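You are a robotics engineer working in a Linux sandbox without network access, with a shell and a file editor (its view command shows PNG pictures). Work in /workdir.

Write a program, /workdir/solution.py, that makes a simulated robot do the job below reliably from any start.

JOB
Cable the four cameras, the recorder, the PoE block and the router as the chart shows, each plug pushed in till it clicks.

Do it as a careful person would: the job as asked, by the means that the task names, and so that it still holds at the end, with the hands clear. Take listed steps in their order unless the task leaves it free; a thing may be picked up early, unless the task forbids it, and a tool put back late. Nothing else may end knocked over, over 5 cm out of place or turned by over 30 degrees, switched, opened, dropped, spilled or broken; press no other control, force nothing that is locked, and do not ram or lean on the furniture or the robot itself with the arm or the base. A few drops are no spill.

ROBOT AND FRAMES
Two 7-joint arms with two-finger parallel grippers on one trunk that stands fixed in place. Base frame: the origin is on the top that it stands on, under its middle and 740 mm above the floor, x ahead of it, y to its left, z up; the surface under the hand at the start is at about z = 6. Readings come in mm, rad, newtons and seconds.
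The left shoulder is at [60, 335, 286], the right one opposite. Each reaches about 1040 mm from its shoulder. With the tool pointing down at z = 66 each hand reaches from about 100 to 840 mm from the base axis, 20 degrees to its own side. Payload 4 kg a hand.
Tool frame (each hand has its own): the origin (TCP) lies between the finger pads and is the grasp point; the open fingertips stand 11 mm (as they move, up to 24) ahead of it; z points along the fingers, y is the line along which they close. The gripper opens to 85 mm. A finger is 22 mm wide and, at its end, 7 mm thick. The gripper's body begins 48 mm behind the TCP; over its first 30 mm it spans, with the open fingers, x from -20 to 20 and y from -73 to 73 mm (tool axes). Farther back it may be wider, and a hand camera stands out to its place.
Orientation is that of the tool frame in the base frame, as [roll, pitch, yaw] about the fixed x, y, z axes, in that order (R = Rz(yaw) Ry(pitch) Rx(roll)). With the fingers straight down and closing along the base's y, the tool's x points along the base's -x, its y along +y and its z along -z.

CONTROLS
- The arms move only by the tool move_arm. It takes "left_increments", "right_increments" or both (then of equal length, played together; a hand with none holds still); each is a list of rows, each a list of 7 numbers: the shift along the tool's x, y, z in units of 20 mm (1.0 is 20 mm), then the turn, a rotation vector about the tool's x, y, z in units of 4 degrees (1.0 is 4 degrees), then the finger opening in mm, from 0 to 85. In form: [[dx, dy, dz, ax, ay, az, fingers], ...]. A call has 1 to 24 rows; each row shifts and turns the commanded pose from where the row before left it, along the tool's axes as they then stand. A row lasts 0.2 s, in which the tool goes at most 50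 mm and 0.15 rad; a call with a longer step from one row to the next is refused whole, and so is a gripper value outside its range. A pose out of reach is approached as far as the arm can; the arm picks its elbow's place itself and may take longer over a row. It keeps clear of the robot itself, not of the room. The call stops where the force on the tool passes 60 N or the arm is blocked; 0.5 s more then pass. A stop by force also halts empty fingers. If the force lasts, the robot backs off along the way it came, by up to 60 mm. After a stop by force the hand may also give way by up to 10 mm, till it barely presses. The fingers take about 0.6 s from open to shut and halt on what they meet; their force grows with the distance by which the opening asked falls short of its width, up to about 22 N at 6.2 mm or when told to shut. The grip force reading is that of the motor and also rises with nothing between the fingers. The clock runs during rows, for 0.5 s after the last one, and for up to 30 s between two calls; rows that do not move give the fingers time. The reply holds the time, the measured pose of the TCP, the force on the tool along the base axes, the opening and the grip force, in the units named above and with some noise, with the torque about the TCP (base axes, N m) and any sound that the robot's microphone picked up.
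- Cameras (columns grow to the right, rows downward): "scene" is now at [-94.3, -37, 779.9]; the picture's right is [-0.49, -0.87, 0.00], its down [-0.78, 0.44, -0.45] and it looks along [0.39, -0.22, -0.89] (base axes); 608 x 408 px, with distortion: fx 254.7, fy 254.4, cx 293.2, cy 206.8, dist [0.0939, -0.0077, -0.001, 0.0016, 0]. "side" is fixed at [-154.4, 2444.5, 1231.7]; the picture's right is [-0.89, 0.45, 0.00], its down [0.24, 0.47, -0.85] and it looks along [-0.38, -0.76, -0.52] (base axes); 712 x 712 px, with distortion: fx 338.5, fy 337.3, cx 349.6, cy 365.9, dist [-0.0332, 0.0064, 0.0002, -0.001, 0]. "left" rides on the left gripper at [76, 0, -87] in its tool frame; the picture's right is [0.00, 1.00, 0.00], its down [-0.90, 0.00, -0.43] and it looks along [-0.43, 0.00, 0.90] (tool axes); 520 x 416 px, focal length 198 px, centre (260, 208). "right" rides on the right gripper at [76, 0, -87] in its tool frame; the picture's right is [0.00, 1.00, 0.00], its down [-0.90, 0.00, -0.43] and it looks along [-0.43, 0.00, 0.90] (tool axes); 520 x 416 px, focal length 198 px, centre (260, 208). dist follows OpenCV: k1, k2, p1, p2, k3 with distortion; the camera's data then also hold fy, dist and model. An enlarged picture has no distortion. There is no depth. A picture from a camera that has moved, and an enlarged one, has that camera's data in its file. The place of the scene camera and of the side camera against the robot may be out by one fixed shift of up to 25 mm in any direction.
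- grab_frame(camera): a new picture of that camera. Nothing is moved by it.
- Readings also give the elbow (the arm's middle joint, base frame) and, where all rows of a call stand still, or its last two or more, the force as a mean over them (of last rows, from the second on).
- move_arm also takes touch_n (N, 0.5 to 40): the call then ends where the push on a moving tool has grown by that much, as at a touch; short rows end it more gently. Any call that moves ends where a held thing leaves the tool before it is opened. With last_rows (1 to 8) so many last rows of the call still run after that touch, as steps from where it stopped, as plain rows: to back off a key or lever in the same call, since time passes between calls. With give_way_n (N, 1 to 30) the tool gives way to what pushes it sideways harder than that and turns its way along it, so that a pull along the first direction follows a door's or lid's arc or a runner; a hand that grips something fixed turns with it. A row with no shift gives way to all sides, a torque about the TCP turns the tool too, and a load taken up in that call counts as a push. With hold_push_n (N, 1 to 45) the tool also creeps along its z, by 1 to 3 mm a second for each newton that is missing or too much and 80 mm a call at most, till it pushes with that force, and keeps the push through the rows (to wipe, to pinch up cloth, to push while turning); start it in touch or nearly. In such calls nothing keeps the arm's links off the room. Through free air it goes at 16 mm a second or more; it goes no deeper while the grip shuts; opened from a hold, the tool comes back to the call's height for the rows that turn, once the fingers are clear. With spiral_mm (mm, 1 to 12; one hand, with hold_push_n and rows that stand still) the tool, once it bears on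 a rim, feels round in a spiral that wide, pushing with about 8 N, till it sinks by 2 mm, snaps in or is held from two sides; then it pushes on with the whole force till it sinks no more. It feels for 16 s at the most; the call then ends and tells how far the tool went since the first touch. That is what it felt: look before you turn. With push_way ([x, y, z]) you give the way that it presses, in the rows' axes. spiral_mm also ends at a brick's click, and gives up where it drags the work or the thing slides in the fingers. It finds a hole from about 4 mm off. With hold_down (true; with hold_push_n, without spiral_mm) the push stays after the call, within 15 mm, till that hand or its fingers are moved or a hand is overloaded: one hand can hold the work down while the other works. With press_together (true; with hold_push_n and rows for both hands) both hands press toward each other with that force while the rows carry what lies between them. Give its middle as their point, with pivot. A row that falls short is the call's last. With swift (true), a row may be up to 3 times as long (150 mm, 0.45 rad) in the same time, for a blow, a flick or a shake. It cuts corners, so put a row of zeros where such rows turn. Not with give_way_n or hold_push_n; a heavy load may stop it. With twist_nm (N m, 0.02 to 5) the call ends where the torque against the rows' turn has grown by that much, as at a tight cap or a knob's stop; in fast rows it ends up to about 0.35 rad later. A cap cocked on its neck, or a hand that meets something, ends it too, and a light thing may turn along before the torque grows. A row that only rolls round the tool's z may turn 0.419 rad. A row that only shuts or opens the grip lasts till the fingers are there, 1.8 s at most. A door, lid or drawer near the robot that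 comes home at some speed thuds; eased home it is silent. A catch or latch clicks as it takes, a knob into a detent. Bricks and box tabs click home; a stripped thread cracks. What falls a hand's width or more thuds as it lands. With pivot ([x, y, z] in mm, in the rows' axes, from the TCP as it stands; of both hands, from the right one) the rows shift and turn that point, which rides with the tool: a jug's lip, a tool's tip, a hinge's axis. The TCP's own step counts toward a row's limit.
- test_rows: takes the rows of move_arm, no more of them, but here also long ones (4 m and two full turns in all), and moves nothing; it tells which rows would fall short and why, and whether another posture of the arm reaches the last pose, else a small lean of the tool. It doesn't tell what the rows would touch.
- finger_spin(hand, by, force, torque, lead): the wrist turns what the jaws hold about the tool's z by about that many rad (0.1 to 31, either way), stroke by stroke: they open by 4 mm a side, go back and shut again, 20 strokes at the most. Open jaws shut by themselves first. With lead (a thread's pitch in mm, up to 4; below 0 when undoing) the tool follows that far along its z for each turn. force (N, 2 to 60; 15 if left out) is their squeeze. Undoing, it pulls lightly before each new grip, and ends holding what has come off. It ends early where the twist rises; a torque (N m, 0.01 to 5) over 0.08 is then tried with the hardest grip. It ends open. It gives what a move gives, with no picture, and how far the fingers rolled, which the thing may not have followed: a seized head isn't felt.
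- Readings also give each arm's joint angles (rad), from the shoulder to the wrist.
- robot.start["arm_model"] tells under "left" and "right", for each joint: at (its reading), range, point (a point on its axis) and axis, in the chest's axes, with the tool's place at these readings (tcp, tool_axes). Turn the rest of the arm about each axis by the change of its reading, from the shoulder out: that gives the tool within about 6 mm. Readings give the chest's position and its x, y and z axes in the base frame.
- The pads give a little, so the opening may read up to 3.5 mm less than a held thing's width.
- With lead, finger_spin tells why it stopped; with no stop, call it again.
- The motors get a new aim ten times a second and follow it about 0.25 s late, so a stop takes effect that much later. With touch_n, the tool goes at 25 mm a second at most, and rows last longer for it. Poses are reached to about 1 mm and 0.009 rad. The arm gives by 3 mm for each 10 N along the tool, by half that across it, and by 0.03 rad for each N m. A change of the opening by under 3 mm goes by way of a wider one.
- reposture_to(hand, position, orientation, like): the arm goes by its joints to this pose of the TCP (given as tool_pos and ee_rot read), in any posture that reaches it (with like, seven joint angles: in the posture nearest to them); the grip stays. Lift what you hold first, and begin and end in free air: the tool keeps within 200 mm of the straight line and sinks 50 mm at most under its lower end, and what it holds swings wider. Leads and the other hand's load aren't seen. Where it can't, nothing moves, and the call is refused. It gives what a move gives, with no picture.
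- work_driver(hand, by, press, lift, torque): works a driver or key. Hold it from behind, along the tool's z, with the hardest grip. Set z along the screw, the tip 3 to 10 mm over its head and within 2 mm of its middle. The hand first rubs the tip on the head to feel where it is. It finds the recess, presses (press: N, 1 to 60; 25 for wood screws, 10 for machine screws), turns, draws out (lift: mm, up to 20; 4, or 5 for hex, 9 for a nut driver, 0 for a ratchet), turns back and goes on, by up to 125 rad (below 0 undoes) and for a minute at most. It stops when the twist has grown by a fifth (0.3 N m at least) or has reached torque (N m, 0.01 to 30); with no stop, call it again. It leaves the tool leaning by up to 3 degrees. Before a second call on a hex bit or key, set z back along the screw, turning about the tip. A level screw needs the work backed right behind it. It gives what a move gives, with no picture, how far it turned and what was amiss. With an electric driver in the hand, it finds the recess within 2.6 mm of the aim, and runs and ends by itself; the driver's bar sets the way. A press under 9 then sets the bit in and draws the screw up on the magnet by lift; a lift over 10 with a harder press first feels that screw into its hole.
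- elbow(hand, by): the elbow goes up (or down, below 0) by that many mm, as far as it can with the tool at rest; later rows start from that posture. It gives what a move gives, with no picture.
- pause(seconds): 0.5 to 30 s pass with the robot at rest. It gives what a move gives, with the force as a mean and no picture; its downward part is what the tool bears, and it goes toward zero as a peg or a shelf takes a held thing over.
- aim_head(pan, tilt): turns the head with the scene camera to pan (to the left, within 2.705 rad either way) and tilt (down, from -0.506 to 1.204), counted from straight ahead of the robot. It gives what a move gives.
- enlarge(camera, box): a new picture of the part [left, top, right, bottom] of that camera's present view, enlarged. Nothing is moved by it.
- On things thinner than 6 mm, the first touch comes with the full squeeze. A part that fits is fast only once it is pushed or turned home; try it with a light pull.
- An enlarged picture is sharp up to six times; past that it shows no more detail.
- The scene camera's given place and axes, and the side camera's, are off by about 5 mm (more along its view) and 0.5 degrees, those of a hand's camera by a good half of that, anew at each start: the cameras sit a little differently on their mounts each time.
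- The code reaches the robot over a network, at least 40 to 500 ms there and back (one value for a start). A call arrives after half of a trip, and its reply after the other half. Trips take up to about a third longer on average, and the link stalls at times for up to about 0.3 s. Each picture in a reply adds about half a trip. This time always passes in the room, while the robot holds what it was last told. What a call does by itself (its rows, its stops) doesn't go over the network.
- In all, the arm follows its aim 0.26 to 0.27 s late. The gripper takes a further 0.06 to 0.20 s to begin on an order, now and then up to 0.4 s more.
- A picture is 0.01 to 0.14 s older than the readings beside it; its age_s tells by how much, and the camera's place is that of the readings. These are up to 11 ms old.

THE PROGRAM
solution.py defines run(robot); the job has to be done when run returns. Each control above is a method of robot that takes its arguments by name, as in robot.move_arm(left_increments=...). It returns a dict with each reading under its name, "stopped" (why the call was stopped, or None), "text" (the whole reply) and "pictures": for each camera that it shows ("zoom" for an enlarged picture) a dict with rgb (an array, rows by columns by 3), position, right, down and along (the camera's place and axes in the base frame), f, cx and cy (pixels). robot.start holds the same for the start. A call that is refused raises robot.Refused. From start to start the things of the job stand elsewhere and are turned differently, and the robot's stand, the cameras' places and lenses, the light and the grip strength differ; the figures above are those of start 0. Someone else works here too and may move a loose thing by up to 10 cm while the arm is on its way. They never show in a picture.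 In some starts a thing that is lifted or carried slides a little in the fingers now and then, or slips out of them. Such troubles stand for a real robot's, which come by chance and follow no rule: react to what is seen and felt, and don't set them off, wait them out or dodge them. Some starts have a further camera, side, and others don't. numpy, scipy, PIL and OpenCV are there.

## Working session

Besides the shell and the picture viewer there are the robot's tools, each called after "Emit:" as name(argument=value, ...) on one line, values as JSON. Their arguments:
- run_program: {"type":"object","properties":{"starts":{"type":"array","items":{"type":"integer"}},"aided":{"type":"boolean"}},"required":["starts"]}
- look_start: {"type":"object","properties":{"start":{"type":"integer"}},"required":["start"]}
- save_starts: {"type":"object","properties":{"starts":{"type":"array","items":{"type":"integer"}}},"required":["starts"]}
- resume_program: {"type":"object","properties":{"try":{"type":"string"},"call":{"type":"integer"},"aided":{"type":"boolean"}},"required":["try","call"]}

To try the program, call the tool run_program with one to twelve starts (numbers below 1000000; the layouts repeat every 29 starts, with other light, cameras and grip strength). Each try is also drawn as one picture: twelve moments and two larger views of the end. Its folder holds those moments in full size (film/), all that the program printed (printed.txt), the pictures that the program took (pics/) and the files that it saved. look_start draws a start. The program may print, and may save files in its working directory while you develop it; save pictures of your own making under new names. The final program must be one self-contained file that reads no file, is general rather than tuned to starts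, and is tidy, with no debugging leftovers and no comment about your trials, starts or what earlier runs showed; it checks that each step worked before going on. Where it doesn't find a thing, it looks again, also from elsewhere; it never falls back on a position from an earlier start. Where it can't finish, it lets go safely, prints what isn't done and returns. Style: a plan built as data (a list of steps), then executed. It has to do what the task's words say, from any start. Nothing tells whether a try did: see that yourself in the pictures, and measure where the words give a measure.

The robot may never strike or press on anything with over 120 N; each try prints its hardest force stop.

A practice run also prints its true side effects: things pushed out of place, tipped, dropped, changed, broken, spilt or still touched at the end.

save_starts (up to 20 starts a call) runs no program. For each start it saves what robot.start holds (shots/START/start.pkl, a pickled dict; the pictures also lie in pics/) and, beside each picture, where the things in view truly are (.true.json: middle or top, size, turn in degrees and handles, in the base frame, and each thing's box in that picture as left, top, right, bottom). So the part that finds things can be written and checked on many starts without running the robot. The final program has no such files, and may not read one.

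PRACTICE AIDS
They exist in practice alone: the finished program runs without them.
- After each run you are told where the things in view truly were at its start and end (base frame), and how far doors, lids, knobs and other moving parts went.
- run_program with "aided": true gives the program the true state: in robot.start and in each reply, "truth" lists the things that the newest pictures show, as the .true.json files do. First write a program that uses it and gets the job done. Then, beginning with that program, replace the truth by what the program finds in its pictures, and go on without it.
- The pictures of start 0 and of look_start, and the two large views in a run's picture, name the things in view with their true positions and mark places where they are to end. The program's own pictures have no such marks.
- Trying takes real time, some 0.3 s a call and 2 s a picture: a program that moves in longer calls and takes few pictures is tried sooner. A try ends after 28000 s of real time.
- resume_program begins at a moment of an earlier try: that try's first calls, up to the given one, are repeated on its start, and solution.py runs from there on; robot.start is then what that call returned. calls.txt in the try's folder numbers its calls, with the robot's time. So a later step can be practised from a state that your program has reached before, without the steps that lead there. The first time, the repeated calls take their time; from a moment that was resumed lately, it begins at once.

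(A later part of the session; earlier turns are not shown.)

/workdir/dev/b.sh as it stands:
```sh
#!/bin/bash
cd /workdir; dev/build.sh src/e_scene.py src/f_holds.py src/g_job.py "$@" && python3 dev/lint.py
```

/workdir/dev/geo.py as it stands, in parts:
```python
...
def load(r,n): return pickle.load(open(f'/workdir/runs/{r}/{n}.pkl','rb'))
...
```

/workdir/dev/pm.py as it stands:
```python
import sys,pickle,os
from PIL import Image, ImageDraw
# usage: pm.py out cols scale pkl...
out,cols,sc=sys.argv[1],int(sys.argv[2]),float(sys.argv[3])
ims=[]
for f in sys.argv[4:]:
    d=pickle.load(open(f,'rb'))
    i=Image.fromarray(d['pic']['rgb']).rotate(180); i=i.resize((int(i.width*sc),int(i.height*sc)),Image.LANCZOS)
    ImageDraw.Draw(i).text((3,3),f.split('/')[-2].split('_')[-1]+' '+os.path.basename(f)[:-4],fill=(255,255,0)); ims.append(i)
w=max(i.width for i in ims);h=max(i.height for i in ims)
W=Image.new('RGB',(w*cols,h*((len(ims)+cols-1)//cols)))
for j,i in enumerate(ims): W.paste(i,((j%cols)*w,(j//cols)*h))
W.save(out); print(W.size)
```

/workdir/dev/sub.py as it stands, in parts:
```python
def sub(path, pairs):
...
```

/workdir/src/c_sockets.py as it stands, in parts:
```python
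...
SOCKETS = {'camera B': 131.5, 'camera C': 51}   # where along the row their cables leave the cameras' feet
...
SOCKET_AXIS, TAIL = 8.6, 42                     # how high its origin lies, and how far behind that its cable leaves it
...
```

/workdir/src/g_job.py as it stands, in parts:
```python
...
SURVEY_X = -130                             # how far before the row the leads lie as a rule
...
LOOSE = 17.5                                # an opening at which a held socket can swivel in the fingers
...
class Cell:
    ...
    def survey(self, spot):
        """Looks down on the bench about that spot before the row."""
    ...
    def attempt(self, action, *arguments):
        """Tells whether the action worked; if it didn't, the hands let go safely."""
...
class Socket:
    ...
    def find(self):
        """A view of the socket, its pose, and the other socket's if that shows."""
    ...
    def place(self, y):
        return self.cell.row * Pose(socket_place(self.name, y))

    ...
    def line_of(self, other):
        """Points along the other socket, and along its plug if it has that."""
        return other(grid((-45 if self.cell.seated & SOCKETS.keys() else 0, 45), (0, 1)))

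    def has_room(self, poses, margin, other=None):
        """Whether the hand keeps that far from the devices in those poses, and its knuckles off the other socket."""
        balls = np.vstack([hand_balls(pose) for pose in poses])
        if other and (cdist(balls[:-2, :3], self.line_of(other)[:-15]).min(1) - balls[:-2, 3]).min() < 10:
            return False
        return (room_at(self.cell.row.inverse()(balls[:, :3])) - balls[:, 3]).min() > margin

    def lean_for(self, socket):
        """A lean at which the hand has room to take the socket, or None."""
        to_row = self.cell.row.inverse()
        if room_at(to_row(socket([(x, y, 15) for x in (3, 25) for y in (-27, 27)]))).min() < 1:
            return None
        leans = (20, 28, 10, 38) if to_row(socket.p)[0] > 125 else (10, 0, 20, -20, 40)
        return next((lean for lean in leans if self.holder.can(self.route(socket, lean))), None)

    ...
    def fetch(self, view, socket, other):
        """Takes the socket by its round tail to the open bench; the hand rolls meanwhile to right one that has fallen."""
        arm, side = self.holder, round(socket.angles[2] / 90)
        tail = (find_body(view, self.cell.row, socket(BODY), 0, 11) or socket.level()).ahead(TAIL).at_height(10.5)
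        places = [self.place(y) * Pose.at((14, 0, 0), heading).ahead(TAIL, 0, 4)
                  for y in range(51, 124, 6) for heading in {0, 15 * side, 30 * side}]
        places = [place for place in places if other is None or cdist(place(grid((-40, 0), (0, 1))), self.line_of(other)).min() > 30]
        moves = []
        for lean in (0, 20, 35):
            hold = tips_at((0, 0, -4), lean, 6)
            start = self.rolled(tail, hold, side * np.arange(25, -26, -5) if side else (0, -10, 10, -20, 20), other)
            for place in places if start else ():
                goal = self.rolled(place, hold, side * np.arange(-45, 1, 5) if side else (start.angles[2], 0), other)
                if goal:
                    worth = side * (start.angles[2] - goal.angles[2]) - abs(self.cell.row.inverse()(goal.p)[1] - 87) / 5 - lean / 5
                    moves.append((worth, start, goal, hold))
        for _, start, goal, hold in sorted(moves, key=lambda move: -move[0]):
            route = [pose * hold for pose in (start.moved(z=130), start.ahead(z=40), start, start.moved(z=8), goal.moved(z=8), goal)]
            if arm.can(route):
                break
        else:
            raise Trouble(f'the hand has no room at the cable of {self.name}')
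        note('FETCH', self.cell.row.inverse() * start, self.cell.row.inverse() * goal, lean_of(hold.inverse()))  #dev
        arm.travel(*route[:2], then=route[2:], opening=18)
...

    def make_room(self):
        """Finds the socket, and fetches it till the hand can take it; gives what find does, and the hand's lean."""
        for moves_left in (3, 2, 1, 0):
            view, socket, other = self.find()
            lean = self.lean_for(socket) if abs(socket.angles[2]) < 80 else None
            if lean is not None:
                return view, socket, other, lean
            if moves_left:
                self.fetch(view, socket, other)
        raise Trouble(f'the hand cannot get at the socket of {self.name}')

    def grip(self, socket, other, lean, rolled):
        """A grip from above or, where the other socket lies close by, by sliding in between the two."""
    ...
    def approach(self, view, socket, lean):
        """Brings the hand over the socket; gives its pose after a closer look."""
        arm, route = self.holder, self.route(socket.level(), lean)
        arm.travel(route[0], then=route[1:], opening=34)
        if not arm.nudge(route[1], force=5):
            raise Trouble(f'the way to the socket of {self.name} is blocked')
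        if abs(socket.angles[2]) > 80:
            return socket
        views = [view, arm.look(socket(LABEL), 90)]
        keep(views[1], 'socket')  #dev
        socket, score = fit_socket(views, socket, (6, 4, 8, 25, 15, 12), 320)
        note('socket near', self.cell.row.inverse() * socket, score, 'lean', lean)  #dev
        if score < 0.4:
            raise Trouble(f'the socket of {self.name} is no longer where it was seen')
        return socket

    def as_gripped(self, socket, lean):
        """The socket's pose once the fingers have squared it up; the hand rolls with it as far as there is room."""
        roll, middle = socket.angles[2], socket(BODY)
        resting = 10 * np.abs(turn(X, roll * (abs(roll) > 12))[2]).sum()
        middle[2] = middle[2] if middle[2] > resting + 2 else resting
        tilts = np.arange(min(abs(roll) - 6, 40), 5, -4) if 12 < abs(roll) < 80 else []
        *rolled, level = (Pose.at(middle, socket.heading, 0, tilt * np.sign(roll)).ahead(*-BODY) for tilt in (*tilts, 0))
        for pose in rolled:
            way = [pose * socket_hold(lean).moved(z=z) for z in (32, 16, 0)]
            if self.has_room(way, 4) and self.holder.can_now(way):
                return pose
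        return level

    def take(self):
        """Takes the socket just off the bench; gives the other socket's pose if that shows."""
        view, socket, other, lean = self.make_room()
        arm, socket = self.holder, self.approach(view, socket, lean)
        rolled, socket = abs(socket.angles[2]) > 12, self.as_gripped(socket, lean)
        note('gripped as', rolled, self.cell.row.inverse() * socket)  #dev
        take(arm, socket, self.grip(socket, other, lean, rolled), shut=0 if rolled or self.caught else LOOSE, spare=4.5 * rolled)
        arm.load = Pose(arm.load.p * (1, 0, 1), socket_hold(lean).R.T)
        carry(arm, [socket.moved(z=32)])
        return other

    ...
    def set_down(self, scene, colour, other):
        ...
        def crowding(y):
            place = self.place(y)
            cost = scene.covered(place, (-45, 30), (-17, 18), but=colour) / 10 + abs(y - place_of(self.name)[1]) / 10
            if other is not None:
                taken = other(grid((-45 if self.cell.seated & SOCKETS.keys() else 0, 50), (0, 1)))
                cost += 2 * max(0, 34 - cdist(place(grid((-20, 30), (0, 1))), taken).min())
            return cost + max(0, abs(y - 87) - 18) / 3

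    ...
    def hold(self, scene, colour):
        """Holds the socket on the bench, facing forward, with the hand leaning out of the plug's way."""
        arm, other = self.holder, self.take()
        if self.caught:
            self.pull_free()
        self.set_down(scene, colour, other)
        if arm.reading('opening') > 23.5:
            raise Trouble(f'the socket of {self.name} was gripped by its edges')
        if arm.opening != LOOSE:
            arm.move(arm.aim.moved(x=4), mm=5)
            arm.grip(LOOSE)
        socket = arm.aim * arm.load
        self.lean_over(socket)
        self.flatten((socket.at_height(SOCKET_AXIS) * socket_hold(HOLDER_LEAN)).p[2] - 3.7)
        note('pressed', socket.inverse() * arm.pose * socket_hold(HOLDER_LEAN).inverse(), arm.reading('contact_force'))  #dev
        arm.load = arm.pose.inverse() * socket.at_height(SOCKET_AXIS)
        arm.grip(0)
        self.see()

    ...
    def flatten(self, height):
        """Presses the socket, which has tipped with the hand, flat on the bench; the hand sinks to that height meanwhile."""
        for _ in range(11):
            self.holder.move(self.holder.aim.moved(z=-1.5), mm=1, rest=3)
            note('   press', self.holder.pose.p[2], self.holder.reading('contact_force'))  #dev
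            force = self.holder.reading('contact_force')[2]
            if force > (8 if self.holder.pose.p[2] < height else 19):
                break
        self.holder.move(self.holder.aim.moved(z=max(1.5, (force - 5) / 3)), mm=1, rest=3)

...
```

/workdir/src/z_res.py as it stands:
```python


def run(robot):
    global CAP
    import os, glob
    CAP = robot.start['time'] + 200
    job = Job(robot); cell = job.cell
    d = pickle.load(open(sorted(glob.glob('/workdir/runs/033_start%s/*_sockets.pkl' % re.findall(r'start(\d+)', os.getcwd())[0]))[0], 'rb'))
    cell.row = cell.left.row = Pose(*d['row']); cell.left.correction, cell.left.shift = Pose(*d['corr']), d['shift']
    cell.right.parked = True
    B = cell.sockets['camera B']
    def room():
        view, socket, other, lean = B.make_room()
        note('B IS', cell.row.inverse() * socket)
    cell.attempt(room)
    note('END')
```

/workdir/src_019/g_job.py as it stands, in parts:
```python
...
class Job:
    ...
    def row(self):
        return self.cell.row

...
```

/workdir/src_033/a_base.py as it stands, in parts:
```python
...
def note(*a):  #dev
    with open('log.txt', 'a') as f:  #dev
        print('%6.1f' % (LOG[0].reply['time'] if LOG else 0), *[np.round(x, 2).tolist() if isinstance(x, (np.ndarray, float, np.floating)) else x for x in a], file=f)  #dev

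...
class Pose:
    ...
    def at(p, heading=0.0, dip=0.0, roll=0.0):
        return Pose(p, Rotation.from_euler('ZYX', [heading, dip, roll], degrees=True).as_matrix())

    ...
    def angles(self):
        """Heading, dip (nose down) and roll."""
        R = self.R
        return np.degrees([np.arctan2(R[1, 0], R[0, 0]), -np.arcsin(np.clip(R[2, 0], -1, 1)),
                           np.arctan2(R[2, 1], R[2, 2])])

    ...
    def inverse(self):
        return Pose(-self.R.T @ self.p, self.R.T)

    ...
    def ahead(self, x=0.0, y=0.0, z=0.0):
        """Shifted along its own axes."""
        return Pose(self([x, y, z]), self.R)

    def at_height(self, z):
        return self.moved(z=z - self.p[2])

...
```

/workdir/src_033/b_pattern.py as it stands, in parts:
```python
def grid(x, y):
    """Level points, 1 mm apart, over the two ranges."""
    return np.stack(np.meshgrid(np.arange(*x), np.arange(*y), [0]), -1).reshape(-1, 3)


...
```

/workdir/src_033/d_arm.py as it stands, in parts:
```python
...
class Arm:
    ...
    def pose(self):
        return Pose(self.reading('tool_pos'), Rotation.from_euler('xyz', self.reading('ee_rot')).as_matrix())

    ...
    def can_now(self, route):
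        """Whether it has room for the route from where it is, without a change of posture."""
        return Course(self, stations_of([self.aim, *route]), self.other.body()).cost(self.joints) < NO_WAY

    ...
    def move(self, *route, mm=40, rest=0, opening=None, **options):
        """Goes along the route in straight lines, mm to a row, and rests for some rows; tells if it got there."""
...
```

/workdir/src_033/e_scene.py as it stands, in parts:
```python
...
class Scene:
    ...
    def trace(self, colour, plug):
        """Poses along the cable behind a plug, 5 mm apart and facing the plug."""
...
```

```bash
cd /workdir && python3 - <<'E'
exec(open('dev/sub.py').read())
sub('src/g_job.py',[
('''        """Takes the socket by its round tail to the open bench; the hand rolls meanwhile to right one that has fallen."""
''','''        """Takes the socket by its round tail to the open bench; one that has fallen is rolled upright and given slack."""
'''),
("self.place(y) * Pose.at((14, 0, 0), heading).ahead(TAIL, 0, 4)","self.place(y) * Pose.at((95 if side else 14, 0, 0), heading).ahead(TAIL, 0, 4)"),
('''        if abs(socket.angles[2]) > 80:
            return socket
        views = [view,''','''        views = [view,'''),
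("if 12 < abs(roll) < 80 else []","if abs(roll) > 12 else []"),
('''                taken = other(grid((-45 if self.cell.seated & SOCKETS.keys() else 0, 50), (0, 1)))
                cost += 2 * max(0, 34 - cdist(place(grid((-20, 30), (0, 1))), taken).min())''',
'''                cost += 2 * max(0, 34 - cdist(place(grid((-20, 30), (0, 1))), self.line_of(other)).min())'''),
])
sub('src/z_res.py',[("CAP = robot.start['time'] + 200","CAP = robot.start['time'] + 300"),
('''        view, socket, other, lean = B.make_room()
        note('B IS', cell.row.inverse() * socket)
    cell.attempt(room)''','''        B.hold(scene, 'red')
        note('B IS HELD')
    scene = cell.survey((SURVEY_X, 200))
    cell.attempt(room) or cell.attempt(room) or cell.attempt(room)''')])
E
dev/b.sh src/z_res.py; cat dev/st.sh dev/s2.sh dev/pp.sh dev/lg.sh
```

```text
undefined set()
unused defs set()
unknown self/arm attrs set()
unused globals set()
#!/bin/bash
for d in runs/$1_start*; do echo "== ${d##*start}"; grep "PULLED\|PARTED\|B IS\|TIP OVER\|tipped \[\|fallen\|TROUBLE\|HELD\|FETCH\|HEARD\|landed\|$2zzz" $d/log.txt | sed 's/ -\?0.0 0.0>/>/g' | cut -c1-${3:-130}; done
#!/bin/bash
dev/sm.sh "$@" | sed 's/RELAY \(.\)[a-z]* \([0-9]*\) [^;]*/R\1\2/g; s/PLAN \[\([^;]*\)\]/P \1/; s/ arm has no room for its way/-noroom/g; s/a cable was caught on its way/CAUGHT/g; s/ hand lost what it held/-lost/g; s/something lay in fingers way/inway/g; s/fingers did not shut on thing as they should/badshut/g; s/ hand did not get where it was sent/-notthere/g; s/ plug is no longer where it was seen/-gone/g; s/ plug does not sit well in fingers/-sitsbad/g; s/socket of camera //g; s/ plug cannot be laid elsewhere/-nolay/g; s/no hand reaches /noreach-/g' | python3 -c "
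import sys,re
for l in sys.stdin:
    out=[];prev=None;n=0
    for e in l.rstrip().split(';'):
        k=re.sub(r'^\d+ ','',e)
        if k==prev and k[:1]!='+': n+=1; continue
        if n: out[-1]+=' x%d'%(n+1)
        n=0; prev=k; out.append(e)
    print(';'.join(out))"
#!/bin/bash
# pp.sh run cols scale start:num ...
r=$1;c=$2;s=$3;shift 3; f=""
for a in "$@"; do f="$f $(ls runs/${r}_start${a%%:*}/$(printf %03d ${a##*:})_*.pkl)"; done
python3 dev/pm.py v/a.png $c $s $f
#!/bin/bash
# usage: lg.sh run from to [extra exclude]
awk -v a=$2 -v b=$3 '$1>=a && $1<=b' runs/$1/log.txt | grep -v "travel\|marks\|calibration\|stopped\|letter\|costs\|PLAN\|harder\|opening${4:+\\|$4}" | sed 's/np.float64//g; s/ -0.0 0.0>/>/g; s/ 5.1 |/ |/g' | cut -c1-140
```

Emit:
resume_program(try="033_start75", call=68)

```text
start 75: the program ran to its end; ended at 255 s after 93 calls; force stops 0; side effects: none; picture: runs/039_start75/film.png
truly, at the start (base frame, mm): white patch lead middle [149.0, 10.0, 5.0]; first white patch plug middle [255.0, -3.0, 5.0], turned -123.0 degrees; second white patch plug middle [203.0, -82.0, 5.0], turned -124.0 degrees; red patch lead middle [198.0, -241.0, 3.0]; first red patch plug middle [293.0, -194.0, 5.0], turned -89.0 degrees; second red patch plug middle [295.0, -286.0, 5.0], turned -89.0 degrees; orange patch lead middle [160.0, 219.0, 3.0]; first orange patch plug middle [265.0, 231.0, 5.0], turned -109.0 degrees; second orange patch plug middle [235.0, 144.0, 5.0], turned -109.0 degrees; black patch lead middle [104.0, -451.0, 3.0]; first black patch plug middle [198.0, -400.0, 5.0], turned -87.0 degrees; second black patch plug middle [203.0, -492.0, 5.0], turned -87.0 degrees; purple patch lead middle [186.0, -83.0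, 3.0]; first purple patch plug middle [289.0, -54.0, 5.0], turned -100.0 degrees; second purple patch plug middle [273.0, -144.0, 5.0], turned -100.0 degrees; pink patch lead middle [166.0, -408.0, 5.0]
truly, at the end (base frame, mm): white patch lead middle [149.0, 10.0, 5.0]; first white patch plug middle [255.0, -3.0, 5.0], turned -123.0 degrees; second white patch plug middle [203.0, -82.0, 5.0], turned -124.0 degrees; red patch lead middle [198.0, -241.0, 3.0]; first red patch plug middle [293.0, -194.0, 5.0], turned -89.0 degrees; second red patch plug middle [295.0, -286.0, 5.0], turned -89.0 degrees; orange patch lead middle [160.0, 219.0, 3.0]; first orange patch plug middle [265.0, 231.0, 5.0], turned -109.0 degrees; second orange patch plug middle [235.0, 144.0, 5.0], turned -109.0 degrees; black patch lead middle [104.0, -451.0, 3.0]; first black patch plug middle [198.0, -400.0, 5.0], turned -87.0 degrees; second black patch plug middle [203.0, -492.0, 5.0], turned -87.0 degrees; purple patch lead middle [186.0, -83.0, 3.0]; first purple patch plug middle [289.0, -54.0, 5.0], turned -100.0 degrees; second purple patch plug middle [273.0, -144.0, 5.0], turned -100.0 degrees; pink patch lead middle [166.0, -408.0, 5.0]
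```

```bash
cd /workdir && dev/lg.sh 039_start75 0 9999 'press \|steered' | head -70; ls runs/039_start75/*.pkl
```

```text
 112.1 #1 survey
 115.1 #2 sockets
 115.1 socket <58.2 131.2 10.3 | -6.6 -3.0 38.7> 0.76
 122.4 #3 sockets
 122.4 socket <57.1 124.2 8.5 | -10.8 0.0 1.2> 0.8
 125.5 #4 sockets
 125.5 socket <57.1 122.2 9.2 | -7.8 0.3 -18.9> 0.59
 125.5 fallen <15.1 100.9 8.5 | -11.9> 49 0
 125.5 FETCH <56.2 92.2 10.4 | -11.9 -0.0 20.0> <151.7 85.9 12.6 | 15.0 -0.0 -45.0> 0.0
 127.7    reposture left [-1.75, -0.86, -1.97, 1.6, 2.68, -1.22, 0.02] None 29.5
 140.0 entry 0 18 0
 145.6 take left 11.2 [0.3, -0.39, 0.1] [0.2, 0.7, -0.5] 1.9
 145.6 #5 tail
 153.6 #6 fetched
 155.3 #7 opened
 160.8 #8 sockets
 160.8 socket <106.9 170.9 14.8 | -28.3 -2.4 67.0> 0.74
 163.1 #9 sockets
 163.1 socket <104.6 166.2 9.9 | -26.1 -3.2 35.1> 0.79
 166.1 #10 sockets
 166.1 socket <92.6 40.8 11.2 | 8.0 -9.0 52.7> 0.54
 166.1 socket <102.0 160.4 8.4 | -35.1 -3.5 -22.8> 0.41
 166.1 fallen <94.0 39.0 8.5 | 22.1> 133 0
 166.1 FETCH <132.9 54.8 10.4 | 22.1 -0.0 -5.0> <151.7 85.9 12.6 | 15.0 -0.0 -45.0> 0.0
 171.3 entry 0 18 0
 174.7 touched [-0.41, 1.28, 8.45]
 177.2 entry 0 12 0
 180.4 touched [-0.71, 0.98, 8.65]
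 182.9 TROUBLE something lay in the fingers' way
 190.8 #11 sockets
 190.8 socket <85.8 161.9 13.2 | -18.0 -2.4 57.8> 0.79
 193.1 #12 sockets
 193.1 socket <83.8 155.9 9.2 | -20.6 0.1 19.3> 0.78
 197.5 #13 sockets
 197.5 socket <83.0 151.9 8.2 | -25.8 -4.0 -22.8> 0.57
 197.5 socket <90.5 43.8 11.6 | 7.7 -9.3 56.2> 0.58
 197.5 fallen <92.6 42.6 8.5 | 18.1> 118 0
 197.5 FETCH <132.5 55.7 10.4 | 18.1 -0.0 -5.0> <151.7 85.9 12.6 | 15.0 -0.0 -45.0> 0.0
 203.4 entry 0 18 0
 206.9 touched [-0.63, 0.49, 9.55]
 209.3 entry 0 12 0
 212.6 touched [0.27, -0.21, 10.25]
 214.9 TROUBLE something lay in the fingers' way
 224.5 #14 sockets
 224.5 socket <81.1 159.6 12.4 | -18.2 -1.9 52.2> 0.78
 226.8 #15 sockets
 226.8 socket <79.1 153.0 8.9 | -21.4 0.2 13.3> 0.77
 233.7 #16 sockets
 233.7 socket <78.2 149.9 9.0 | -21.0 -0.2 -17.1> 0.59
 233.7 socket <87.3 52.2 11.8 | -2.3 -9.3 56.8> 0.58
 233.7 fallen <88.7 51.2 8.5 | 10.1> 152 0
 233.7 FETCH <130.0 58.6 10.4 | 10.1> <151.7 85.9 12.6 | 15.0 -0.0 -45.0> 0.0
 239.1 entry 0 18 0
 242.0 touched [-0.61, 0.7, 14.47]
 244.2 entry 0 12 0
 246.9 touched [0.99, -0.2, 14.87]
 249.2 TROUBLE something lay in the fingers' way
 255.2 END
runs/039_start75/001_survey.pkl
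runs/039_start75/002_sockets.pkl
runs/039_start75/003_sockets.pkl
runs/039_start75/004_sockets.pkl
runs/039_start75/005_tail.pkl
runs/039_start75/006_fetched.pkl
runs/039_start75/007_opened.pkl
runs/039_start75/008_sockets.pkl
runs/039_start75/009_sockets.pkl
runs/039_start75/010_sockets.pkl
runs/039_start75/011_sockets.pkl
runs/039_start75/012_sockets.pkl
runs/039_start75/013_sockets.pkl
runs/039_start75/014_sockets.pkl
runs/039_start75/015_sockets.pkl
runs/039_start75/016_sockets.pkl
runs/039_start75/trace.pkl
```

Emit:
resume_program(try="033_start72", call=93)

```text
start 72: the program ran to its end; ended at 368 s after 75 calls; force stops 0; side effects: rig cam b socket is still touched; picture: runs/040_start72/film.png
truly, at the start (base frame, mm): white patch lead middle [201.0, 116.0, 3.0]; first white patch plug middle [307.0, 128.0, 5.0], turned -109.0 degrees; second white patch plug middle [277.0, 41.0, 5.0], turned -109.0 degrees; red patch lead middle [222.0, -237.0, 4.0]; first red patch plug middle [287.0, -150.0, 5.0], turned -61.0 degrees; second red patch plug middle [326.0, -231.0, 5.0], turned -61.0 degrees; orange patch lead middle [263.0, 286.0, 3.0]; first orange patch plug middle [358.0, 335.0, 5.0], turned -88.0 degrees; second orange patch plug middle [361.0, 243.0, 5.0], turned -88.0 degrees; black patch lead middle [180.0, -392.0, 3.0]; first black patch plug middle [285.0, -408.0, 5.0], turned -124.0 degrees; second black patch plug middle [234.0, -484.0, 5.0], turned -124.0 degrees; purple patch lead middle [245.0, -14.0, 3.0]; first purple patch plug middle [349.0, 24.0, 5.0], turned -99.0 degrees; second purple patch plug middle [334.0, -67.0, 5.0], turned -99.0 degrees; pink patch lead middle [244.0, -315.0, 6.0]
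truly, at the end (base frame, mm): white patch lead middle [201.0, 116.0, 3.0]; first white patch plug middle [307.0, 128.0, 5.0], turned -109.0 degrees; second white patch plug middle [277.0, 41.0, 5.0], turned -109.0 degrees; red patch lead middle [222.0, -237.0, 4.0]; first red patch plug middle [287.0, -150.0, 5.0], turned -61.0 degrees; second red patch plug middle [326.0, -231.0, 5.0], turned -61.0 degrees; orange patch lead middle [263.0, 286.0, 3.0]; second orange patch plug middle [361.0, 243.0, 5.0], turned -88.0 degrees; black patch lead middle [180.0, -392.0, 3.0]; first black patch plug middle [285.0, -408.0, 5.0], turned -124.0 degrees; second black patch plug middle [234.0, -484.0, 5.0], turned -124.0 degrees; purple patch lead middle [245.0, -14.0, 3.0]; first purple patch plug middle [349.0, 24.0, 5.0], turned -99.0 degrees; second purple patch plug middle [334.0, -67.0, 5.0], turned -99.0 degrees; pink patch lead middle [244.0, -315.0, 6.0]; first pink patch plug middle [341.0, -276.0, 5.0], turned -94.0 degrees
```

```bash
cd /workdir && dev/lg.sh 040_start72 0 9999 'press \|steered\|#' | head -70; dev/pp.sh 039 4 0.9 75:2 75:6 75:7 75:8 75:9 75:10 75:11 75:14
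```

```text
 214.9 socket <36.2 109.0 9.2 | -0.2 0.0 21.5> 0.78
 218.3 socket <35.9 104.3 8.4 | -5.2 -0.1 -3.1> 0.79
 226.1 socket <36.1 114.9 12.7 | 3.9 -5.1 58.6> 0.73
 226.1 socket <41.1 39.2 11.8 | 7.4 -9.4 57.9> 0.55
 226.1 fallen <41.0 35.6 8.4 | 25.9> 128 0
 226.1 FETCH <78.8 54.0 10.3 | 25.9 -0.0 -5.0> <151.7 85.9 12.6 | 15.0 -0.0 -45.0> 0.0
 229.5    reposture left [-2.2, -0.67, -2.24, 1.65, 2.47, -1.09, -0.29] None 21.79
 246.1 entry 0 18 0
 253.2 take left 7.3 [0.65, -0.03, -0.25] [0.0, -0.1, 0.6] 2.6
 276.3 socket <75.5 62.8 9.8 | 6.1 -5.6 39.5> 0.78
 276.3 socket <132.6 159.9 10.6 | 29.7 6.9 -25.2> 0.38
 283.7 socket near <74.1 62.9 12.3 | 8.0 -1.9 38.6> 0.79 lean 10
 283.7 gripped as True <74.2 62.0 12.4 | 8.0>
 283.7 entry 0.0 35 0
 292.6 take left 23.3 [0.81, 0.13, 2.13] [-0.4, 1.5, 4.9] 2.6
 292.6 TROUBLE the fingers did not shut on the thing as they should
 302.9 socket <76.4 61.1 9.7 | 6.6 -6.1 39.9> 0.78
 302.9 socket <132.8 159.7 10.7 | 29.7 7.0 -26.0> 0.37
 310.2 socket near <74.5 61.3 13.2 | 9.1 -1.9 39.1> 0.78 lean 10
 310.2 gripped as True <74.6 60.5 12.5 | 9.1 0.0 5.1>
 310.2 entry 0.0 35 0
 318.7 take left 22.7 [-0.73, -1.62, 2.21] [0.7, 0.4, 3.0] 2.3
 329.6 landed <10.2 103.9 11.9 | 0.1 -0.2 0.0> [0.9, -0.2, 0.0]
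 337.7 landed <13.4 85.9 11.9 | 0.1 -0.2 0.0> [0.9, 0.7, 0.9]
 365.1 pressed <0.7 0.2 -7.1 | -0.0 0.3 0.2> [0.2, 1.8, 4.7]
 367.2 socket held <-0.9 0.3 -0.0 | 2.0 -0.0 -0.0> 0.81 1.0 front 2.9
 367.2 B IS HELD
 367.2 END
(1872, 748)
```

View /workdir/v/a.png

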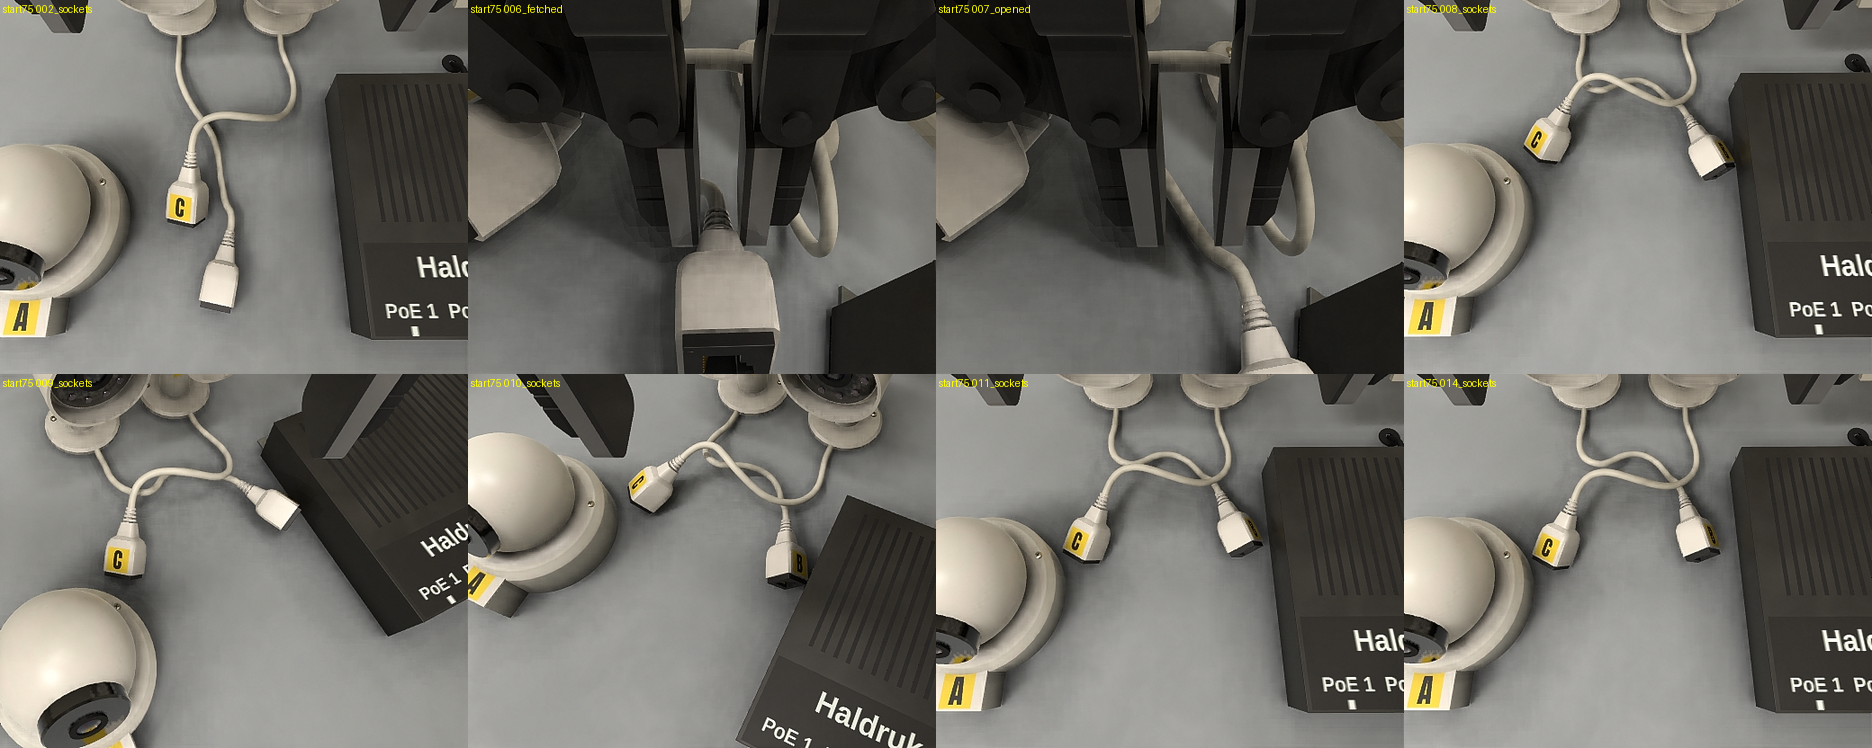

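```bash
cd /workdir && python3 - <<'E'
exec(open('dev/sub.py').read())
sub('src/g_job.py',[
("Pose.at((95 if side else 14, 0, 0), heading)","Pose.at((62 if side else 14, 0, 0), heading)"),
("worth = side * (start.angles[2] - goal.angles[2]) - abs(self.cell.row.inverse()(goal.p)[1] - 87) / 5 - lean / 5\n                    moves.append((worth, start, goal, hold))",
 "aside = abs(self.cell.row.inverse()(goal.p)[1] + 12 * side - 87)\n                    moves.append((side * (start.angles[2] - goal.angles[2]) - (aside + lean) / 5, start, goal, hold))"),
])
E
dev/b.sh src/z_res.py
```

```text
undefined set()
unused defs set()
unknown self/arm attrs set()
unused globals set()
```

Emit:
resume_program(try="033_start75", call=68)

```text
start 75: the program ran to its end; ended at 316 s after 120 calls; force stops 0; side effects: none; picture: runs/041_start75/film.png
truly, at the start (base frame, mm): white patch lead middle [149.0, 10.0, 5.0]; first white patch plug middle [255.0, -3.0, 5.0], turned -123.0 degrees; second white patch plug middle [203.0, -82.0, 5.0], turned -124.0 degrees; red patch lead middle [198.0, -241.0, 3.0]; first red patch plug middle [293.0, -194.0, 5.0], turned -89.0 degrees; second red patch plug middle [295.0, -286.0, 5.0], turned -89.0 degrees; orange patch lead middle [160.0, 219.0, 3.0]; first orange patch plug middle [265.0, 231.0, 5.0], turned -109.0 degrees; second orange patch plug middle [235.0, 144.0, 5.0], turned -109.0 degrees; black patch lead middle [104.0, -451.0, 3.0]; first black patch plug middle [198.0, -400.0, 5.0], turned -87.0 degrees; second black patch plug middle [203.0, -492.0, 5.0], turned -87.0 degrees; purple patch lead middle [186.0, -83.0, 3.0]; first purple patch plug middle [289.0, -54.0, 5.0], turned -100.0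 degrees; second purple patch plug middle [273.0, -144.0, 5.0], turned -100.0 degrees; pink patch lead middle [166.0, -408.0, 5.0]
truly, at the end (base frame, mm): white patch lead middle [149.0, 10.0, 5.0]; second white patch plug middle [203.0, -82.0, 5.0], turned -124.0 degrees; red patch lead middle [198.0, -241.0, 3.0]; first red patch plug middle [293.0, -194.0, 5.0], turned -89.0 degrees; second red patch plug middle [295.0, -286.0, 5.0], turned -89.0 degrees; orange patch lead middle [160.0, 219.0, 3.0]; second orange patch plug middle [235.0, 144.0, 5.0], turned -109.0 degrees; black patch lead middle [104.0, -451.0, 3.0]; first black patch plug middle [198.0, -400.0, 5.0], turned -87.0 degrees; second black patch plug middle [203.0, -492.0, 5.0], turned -87.0 degrees; purple patch lead middle [186.0, -83.0, 3.0]; second purple patch plug middle [273.0, -144.0, 5.0], turned -100.0 degrees; pink patch lead middle [166.0, -408.0, 5.0]; first pink patch plug middle [243.0, -333.0, 5.0], turned -71.0 degrees; second pink patch plug middle [272.0, -421.0, 5.0], turned -71.0 degrees; first bench bullet lead socket middle [415.0, 85.0, 15.0], turned -96.0 degrees
```

```bash
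cd /workdir && dev/lg.sh 041_start75 0 9999 'press \|steered\|entry\|repost' | head -70
```

```text
 112.1 #1 survey
 115.1 #2 sockets
 115.1 socket <58.2 131.2 10.3 | -6.5 -3.0 38.8> 0.76
 122.4 #3 sockets
 122.4 socket <57.2 124.3 8.5 | -10.9 0.0 0.9> 0.8
 125.5 #4 sockets
 125.5 socket <57.3 122.9 9.1 | -7.3 0.4 -17.1> 0.59
 125.5 fallen <15.1 100.9 8.5 | -11.9> 41 0
 125.5 FETCH <56.2 92.2 10.4 | -11.9 -0.0 20.0> <120.2 75.0 12.6 | 0.0 -0.0 -45.0> 0.0
 145.6 take left 7.3 [0.3, -1.19, 0.1] [0.4, 0.6, -0.3] 1.9
 145.6 #5 tail
 151.9 #6 fetched
 153.8 #7 opened
 161.8 #8 sockets
 161.8 socket <47.8 74.9 11.2 | -22.0 -9.1 52.8> 0.63
 161.8 socket <78.7 153.8 12.3 | -17.6 -2.6 52.5> 0.76
 171.2 #9 socket
 171.2 socket near <44.1 73.7 14.6 | -8.2 -3.3 55.4> 0.75 lean 10
 171.2 gripped as True <43.9 72.9 14.7 | -8.2 -0.0 16.0>
 178.2 take left 22.2 [0.99, 0.55, 2.09] [0.9, 2.0, 3.8] 1.9
 186.0 landed <10.7 104.6 14.7 | -0.2 0.1 0.3> [0.7, -0.4, 1.1]
 192.2 landed <14.5 86.7 14.9 | -0.0 -0.1 -0.3> [0.7, 0.6, 0.6]
 211.2 pressed <3.6 -0.5 6.2 | 0.2 -0.2 -0.3> [1.7, -0.2, 10.9]
 217.5 #10 holder
 217.5 socket held <8.5 1.8 -0.0 | 1.4> 0.12 0.06 front -3.79
 217.5 TROUBLE the socket of camera B does not sit well in the fingers
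 231.0 #11 sockets
 231.0 socket <29.4 87.5 12.4 | -13.8 -7.8 59.2> 0.75
 231.0 socket <79.6 151.5 12.4 | -17.4 -2.9 53.7> 0.76
 238.9 #12 socket
 238.9 socket near <28.0 87.1 13.4 | -9.7 -3.0 59.3> 0.76 lean 10
 238.9 gripped as True <27.9 86.5 12.3 | -9.7 0.0 24.0>
 243.9 touched [-0.13, -0.46, 2.85]
 251.4 touched [-0.15, -0.73, 0.75]
 255.0 slid in [22.37, -4.16, 2.95] [-0.6, 0.6, 0.2]
 255.0 #13 slid
 264.0 slid in [37.67, -3.46, 2.05] [-0.4, 0.1, 0.3]
 264.0 #14 slid
 266.1 TROUBLE something lay in the fingers' way
 277.5 #15 sockets
 277.5 socket <29.4 86.9 12.8 | -13.9 -8.1 61.9> 0.73
 277.5 socket <79.8 151.7 12.4 | -17.6 -2.7 53.2> 0.76
 283.8 #16 socket
 283.8 socket near <28.0 86.3 13.9 | -9.7 -2.6 62.6> 0.73 lean 10
 283.8 gripped as True <27.8 85.7 12.1 | -9.7 -0.0 24.0>
 288.6 touched [-0.25, -1.36, 4.87]
 298.5 slid in [25.45, -3.06, 1.97] [0.8, 1.9, 3.2]
 298.5 #17 slid
 307.9 slid in [35.95, -3.46, 2.77] [0.4, 1.1, 0.8]
 307.9 #18 slid
 309.9 TROUBLE something lay in the fingers' way
 315.9 END
```

```bash
cd /workdir && dev/pp.sh 041 4 0.85 75:7 75:8 75:9 75:10 75:11 75:12 75:13 75:14; grep "press " runs/041_start75/log.txt | head -12;  grep "press " runs/040_start72/log.txt | head -12
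```

```text
(1768, 706)
 203.5    press 44.6 [1.4, 2.2, 15.2]
 205.3    press 44.4 [2.4, 2.5, 16.4]
 207.0    press 44.1 [0.0, 1.4, 18.3]
 208.7    press 43.9 [-0.6, 2.5, 22.9]
 350.4    press 34.1 [0.8, -0.1, 1.7]
 352.5    press 33.4 [0.1, 0.0, 3.2]
 354.5    press 31.9 [-0.8, 0.6, 5.1]
 356.6    press 31.0 [-1.3, 0.3, 5.7]
 358.8    press 30.9 [0.3, 0.4, 6.4]
 360.8    press 30.6 [1.2, 0.0, 8.3]
 362.9    press 27.8 [-0.5, 1.5, 8.1]
```

View /workdir/v/a.png

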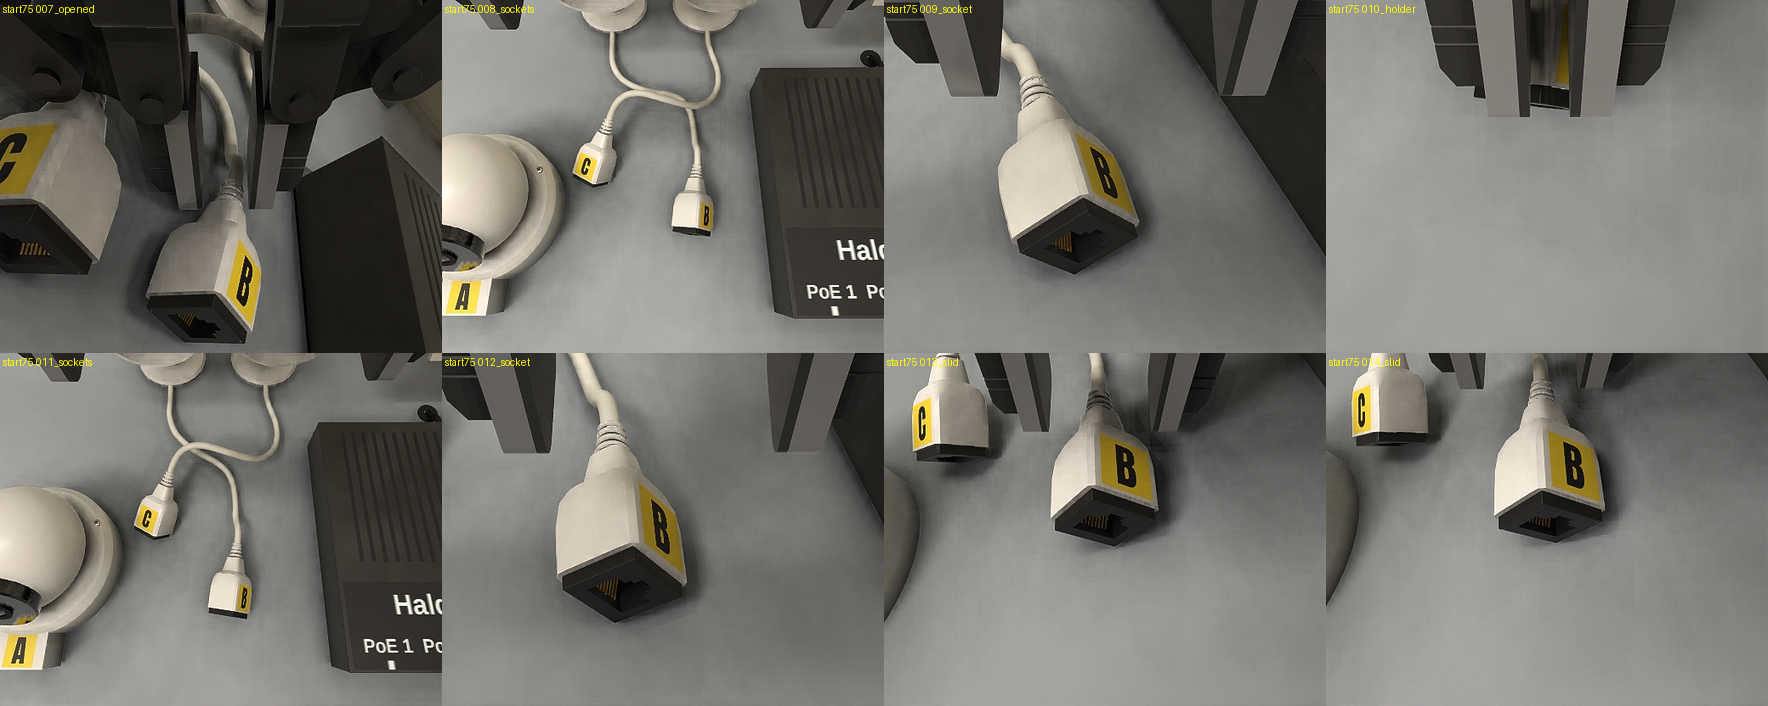

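```bash
cd /workdir && python3 - <<'E'
import pickle,numpy as np
f=open('runs/041_start75/trace.pkl','rb')
while True:
    try: n,c,a,r=pickle.load(f)
    except EOFError: break
    t=r['time']
    if 171<t<212 or 238<t<256 or 283<t<292:
        print(round(t,1),np.round(r['left_tool_pos'],1),np.round(r['left_contact_force'],1),np.round(r['left_ft_torque'],2),round(r['left_opening'],1),(r['stopped'] or '')[:90])
E
```

```text
171.2 [411.2  68.4  83.4] [ 0.1 -0.2  1.1] [0.02 0.03 0.  ] 33.9 
174.2 [419.   62.8  54.9] [ 0.5 -0.3 -0.3] [ 0.02 -0.03 -0.03] 35.3 
176.3 [419.4  67.7  39.6] [ 0.4  0.1 -0.5] [ 0.02 -0.05 -0.03] 35.3 
178.2 [420.   68.1  41.2] [0.9 2.  3.8] [ 0.06  0.01 -0.02] 22.2 
180.2 [419.7  66.5  72.9] [ 0.6 -0.2 -0.4] [0.02 0.01 0.03] 22.0 
183.0 [388.2 108.4  66. ] [ 1.3 -0.4  0.2] [-0.01 -0.02  0.01] 22.0 
184.4 [388.  108.7  49.6] [ 0.6 -0.7  0.3] [ 0.01  0.01 -0.02] 22.0 
186.0 [387.9 107.6  41.9] [ 0.7 -0.4  1.1] [-0.03 -0.01 -0.03] 22.0 stopped in row 5 (left hand): the force on the tool changed by as much as was asked; the c
187.7 [387.9 108.5  67.4] [ 1.4 -0.8 -0.1] [ 0.02  0.   -0.03] 22.0 
189.1 [390.7  90.1  65.9] [ 0.3  0.7 -0.7] [0.   0.01 0.01] 22.0 
190.5 [390.5  91.   49.3] [ 0.5 -0.2  0. ] [ 0.02 -0.02  0.03] 22.0 
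192.2 [391.6  90.   42.1] [0.7 0.6 0.6] [-0.01  0.    0.04] 22.0 stopped in row 5 (left hand): the force on the tool changed by as much as was asked; the c
193.0 [391.5  90.2  42.1] [ 0.5  0.4 -0.4] [ 0.01 -0.05  0.  ] 22.0 
193.9 [391.5  90.2  42.1] [1.4 0.  0.5] [-0.01 -0.03  0.01] 22.0 
194.8 [395.7  89.9  41.9] [ 0.7  0.2 -0.5] [ 0.   -0.04  0.01] 22.0 
196.3 [395.6  90.   41.9] [ 0.1  0.3 -0.3] [0.03 0.01 0.02] 22.0 
198.7 [398.   89.8  41.7] [-0.1  0.2  1.4] [ 0.06 -0.05 -0.03] 30.8 stopped in row 9 (left hand): the force on the tool changed by as much as was asked; the c
201.8 [410.6  90.5  44.8] [ 2.   0.4 10.6] [ 0.05  0.   -0.01] 19.0 
203.5 [410.4  90.3  44.6] [ 1.4  2.2 15.2] [ 0.1   0.01 -0.04] 19.0 
205.3 [410.3  90.1  44.4] [ 2.4  2.5 16.4] [0.11 0.03 0.  ] 19.0 
207.0 [410.4  90.1  44.1] [ 0.   1.4 18.3] [0.04 0.06 0.01] 19.2 
208.7 [410.5  89.9  43.9] [-0.6  2.5 22.9] [ 0.07  0.05 -0.04] 19.5 
211.2 [410.1  89.9  44.1] [ 1.7 -0.2 10.9] [ 0.02 -0.02 -0.03] 19.5 
238.9 [393.6  81.3  82.5] [0.1 0.3 0.1] [ 0.   -0.01  0.06] 34.4 
241.7 [402.3  72.   50.3] [ 1. -1. -1.] [ 0.02 -0.02  0.01] 34.4 
243.9 [402.1  77.1  38.4] [-0.7  0.7  0.6] [-0.05  0.01  0.02] 34.4 stopped in row 7 (left hand): the force on the tool changed by as much as was asked; the c
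244.8 [402.1  77.   40.1] [-0.2 -0.6 -0.4] [ 0.04 -0.01  0.  ] 34.4 
246.6 [402.2  76.7  68.7] [-0.4  0.6  0. ] [0.02 0.01 0.  ] 34.4 
249.1 [426.8  66.6  50.2] [ 0.4  0.2 -0.8] [-0.02 -0.01  0.04] 22.4 
251.4 [427.7  72.4  36.3] [ 0.9  0.2 -0.5] [ 0.02 -0.01  0.04] 22.4 stopped in row 7 (left hand): the force on the tool changed by as much as was asked; the c
252.3 [428.   72.6  37.5] [ 0.8 -0.1 -1. ] [-0.03  0.03 -0.01] 22.4 
253.8 [427.9  74.1  37.7] [0.6 2.7 1.3] [-0.06  0.06  0.  ] 28.2 
255.0 [424.6  73.4  38.5] [-0.6  0.6  0.2] [-0.07  0.04  0.01] 28.2 stopped in row 3 (left hand): the force on the tool changed by as much as was asked; the c
283.8 [393.8  79.8  83. ] [-0.5 -0.8 -0.1] [0.04 0.   0.01] 33.3 
286.7 [400.8  71.   49.4] [-0.6 -1.   0.5] [-0.02 -0.01  0.01] 34.7 
288.6 [401.9  75.4  40.2] [-0.2 -0.9 -0.9] [0.   0.01 0.01] 34.7 stopped in row 6 (left hand): the force on the tool changed by as much as was asked; the c
289.5 [402.3  75.1  42.1] [ 0.2 -0.5  0.2] [ 0.01  0.01 -0.02] 34.7 
291.2 [401.6  75.3  67.7] [ 0.3  0.4 -0.3] [0.02 0.04 0.02] 34.7 
```

```bash
cd /workdir && python3 - <<'E'
exec(open('dev/sub.py').read())
sub('src/g_job.py',[
('''    def make_room(self):
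        """Finds the socket, and fetches it till the hand can take it; gives what find does, and the hand's lean."""
        for moves_left in (3, 2, 1, 0):
            view, socket, other = self.find()
            lean = self.lean_for(socket) if abs(socket.angles[2]) < 80 else None
            if lean is not None:
                return view, socket, other, lean
''','''    def get_at(self):
        """Fetches the socket till the hand can take it upright; gives its pose, the other's, and the hand's lean."""
        for moves_left in (3, 2, 1, 0):
            view, socket, other = self.find()
            lean = self.lean_for(socket) if abs(socket.angles[2]) < 80 else None
            if lean is not None:
                socket = self.approach(view, socket, lean)
                if abs(socket.angles[2] - self.as_gripped(socket, lean).angles[2]) < 43:
                    return socket, other, lean
'''),
('''        view, socket, other, lean = self.make_room()
        arm, socket = self.holder, self.approach(view, socket, lean)
''','''        arm, (socket, other, lean) = self.holder, self.get_at()
'''),
("if self.has_room(way, 4) and self.holder.can_now(way):","if self.has_room(way, 9) and self.holder.can_now(way):"),
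("Pose.at((62 if side else 14, 0, 0), heading)","Pose.at((76 if side else 14, 0, 0), heading)"),
('''            arm.grip(LOOSE)
        socket = arm.aim * arm.load
''','''            arm.grip(LOOSE)
        shallow = (arm.pose * arm.load).p[2] - SOCKET_AXIS
        if shallow > 3:
            self.flatten(arm.pose.p[2] - shallow + 1)
            arm.move(arm.aim.at_height(arm.pose.p[2]))
        socket = arm.aim * arm.load
'''),
('''"""Presses the socket, which has tipped with the hand, flat on the bench; the hand sinks to that height meanwhile."""''',
 '''"""Presses the socket flat on the bench; the hand sinks to that height meanwhile."""'''),
])
E
dev/b.sh src/z_res.py; grep -h "landed" runs/03[012]_start*/log.txt | awk '{print $5}' | sort -n | tr '\n' ' '
```

```text
undefined set()
unused defs set()
unknown self/arm attrs set()
unused globals set()
4.8 5.8 6.2 6.7 6.8 6.8 7.2 7.3 7.6 7.6 7.6 7.6 7.6 7.9 8.0 8.0 8.0 8.1 8.1 8.1 8.1 8.2 8.2 8.2 8.3 8.3 8.3 8.3 8.3 8.3 8.4 8.4 8.4 8.4 8.4 8.5 8.5 8.5 8.5 8.5 8.6 8.6 8.6 8.6 8.6 8.6 8.7 8.7 8.7 8.7 8.7 8.7 8.8 8.9 8.9 8.9 8.9 8.9 9.0 9.0 9.0 9.0 9.1 9.1 9.1 9.1 9.6 9.7 9.8 10.2 10.4 11.0 11.7 12.1 13.3 17.1 17.5 17.6 20.5 26.6 29.8 31.0 
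```

Emit:
resume_program(try="033_start75", call=68)

```text
start 75: the program ran to its end; ended at 282 s after 106 calls; force stops 0; side effects: none; picture: runs/042_start75/film.png
truly, at the start (base frame, mm): white patch lead middle [149.0, 10.0, 5.0]; first white patch plug middle [255.0, -3.0, 5.0], turned -123.0 degrees; second white patch plug middle [203.0, -82.0, 5.0], turned -124.0 degrees; red patch lead middle [198.0, -241.0, 3.0]; first red patch plug middle [293.0, -194.0, 5.0], turned -89.0 degrees; second red patch plug middle [295.0, -286.0, 5.0], turned -89.0 degrees; orange patch lead middle [160.0, 219.0, 3.0]; first orange patch plug middle [265.0, 231.0, 5.0], turned -109.0 degrees; second orange patch plug middle [235.0, 144.0, 5.0], turned -109.0 degrees; black patch lead middle [104.0, -451.0, 3.0]; first black patch plug middle [198.0, -400.0, 5.0], turned -87.0 degrees; second black patch plug middle [203.0, -492.0, 5.0], turned -87.0 degrees; purple patch lead middle [186.0, -83.0, 3.0]; first purple patch plug middle [289.0, -54.0, 5.0], turned -100.0 degrees; second purple patch plug middle [273.0, -144.0, 5.0], turned -100.0 degrees; pink patch lead middle [166.0, -408.0, 5.0]
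truly, at the end (base frame, mm): white patch lead middle [149.0, 10.0, 5.0]; first white patch plug middle [255.0, -3.0, 5.0], turned -123.0 degrees; second white patch plug middle [203.0, -82.0, 5.0], turned -124.0 degrees; red patch lead middle [198.0, -241.0, 3.0]; first red patch plug middle [293.0, -194.0, 5.0], turned -89.0 degrees; second red patch plug middle [295.0, -286.0, 5.0], turned -89.0 degrees; orange patch lead middle [160.0, 219.0, 3.0]; first orange patch plug middle [265.0, 231.0, 5.0], turned -109.0 degrees; second orange patch plug middle [235.0, 144.0, 5.0], turned -109.0 degrees; black patch lead middle [104.0, -451.0, 3.0]; first black patch plug middle [198.0, -400.0, 5.0], turned -87.0 degrees; second black patch plug middle [203.0, -492.0, 5.0], turned -87.0 degrees; purple patch lead middle [186.0, -83.0, 3.0]; first purple patch plug middle [289.0, -54.0, 5.0], turned -100.0 degrees; second purple patch plug middle [273.0, -144.0, 5.0], turned -100.0 degrees; pink patch lead middle [166.0, -408.0, 5.0]
```

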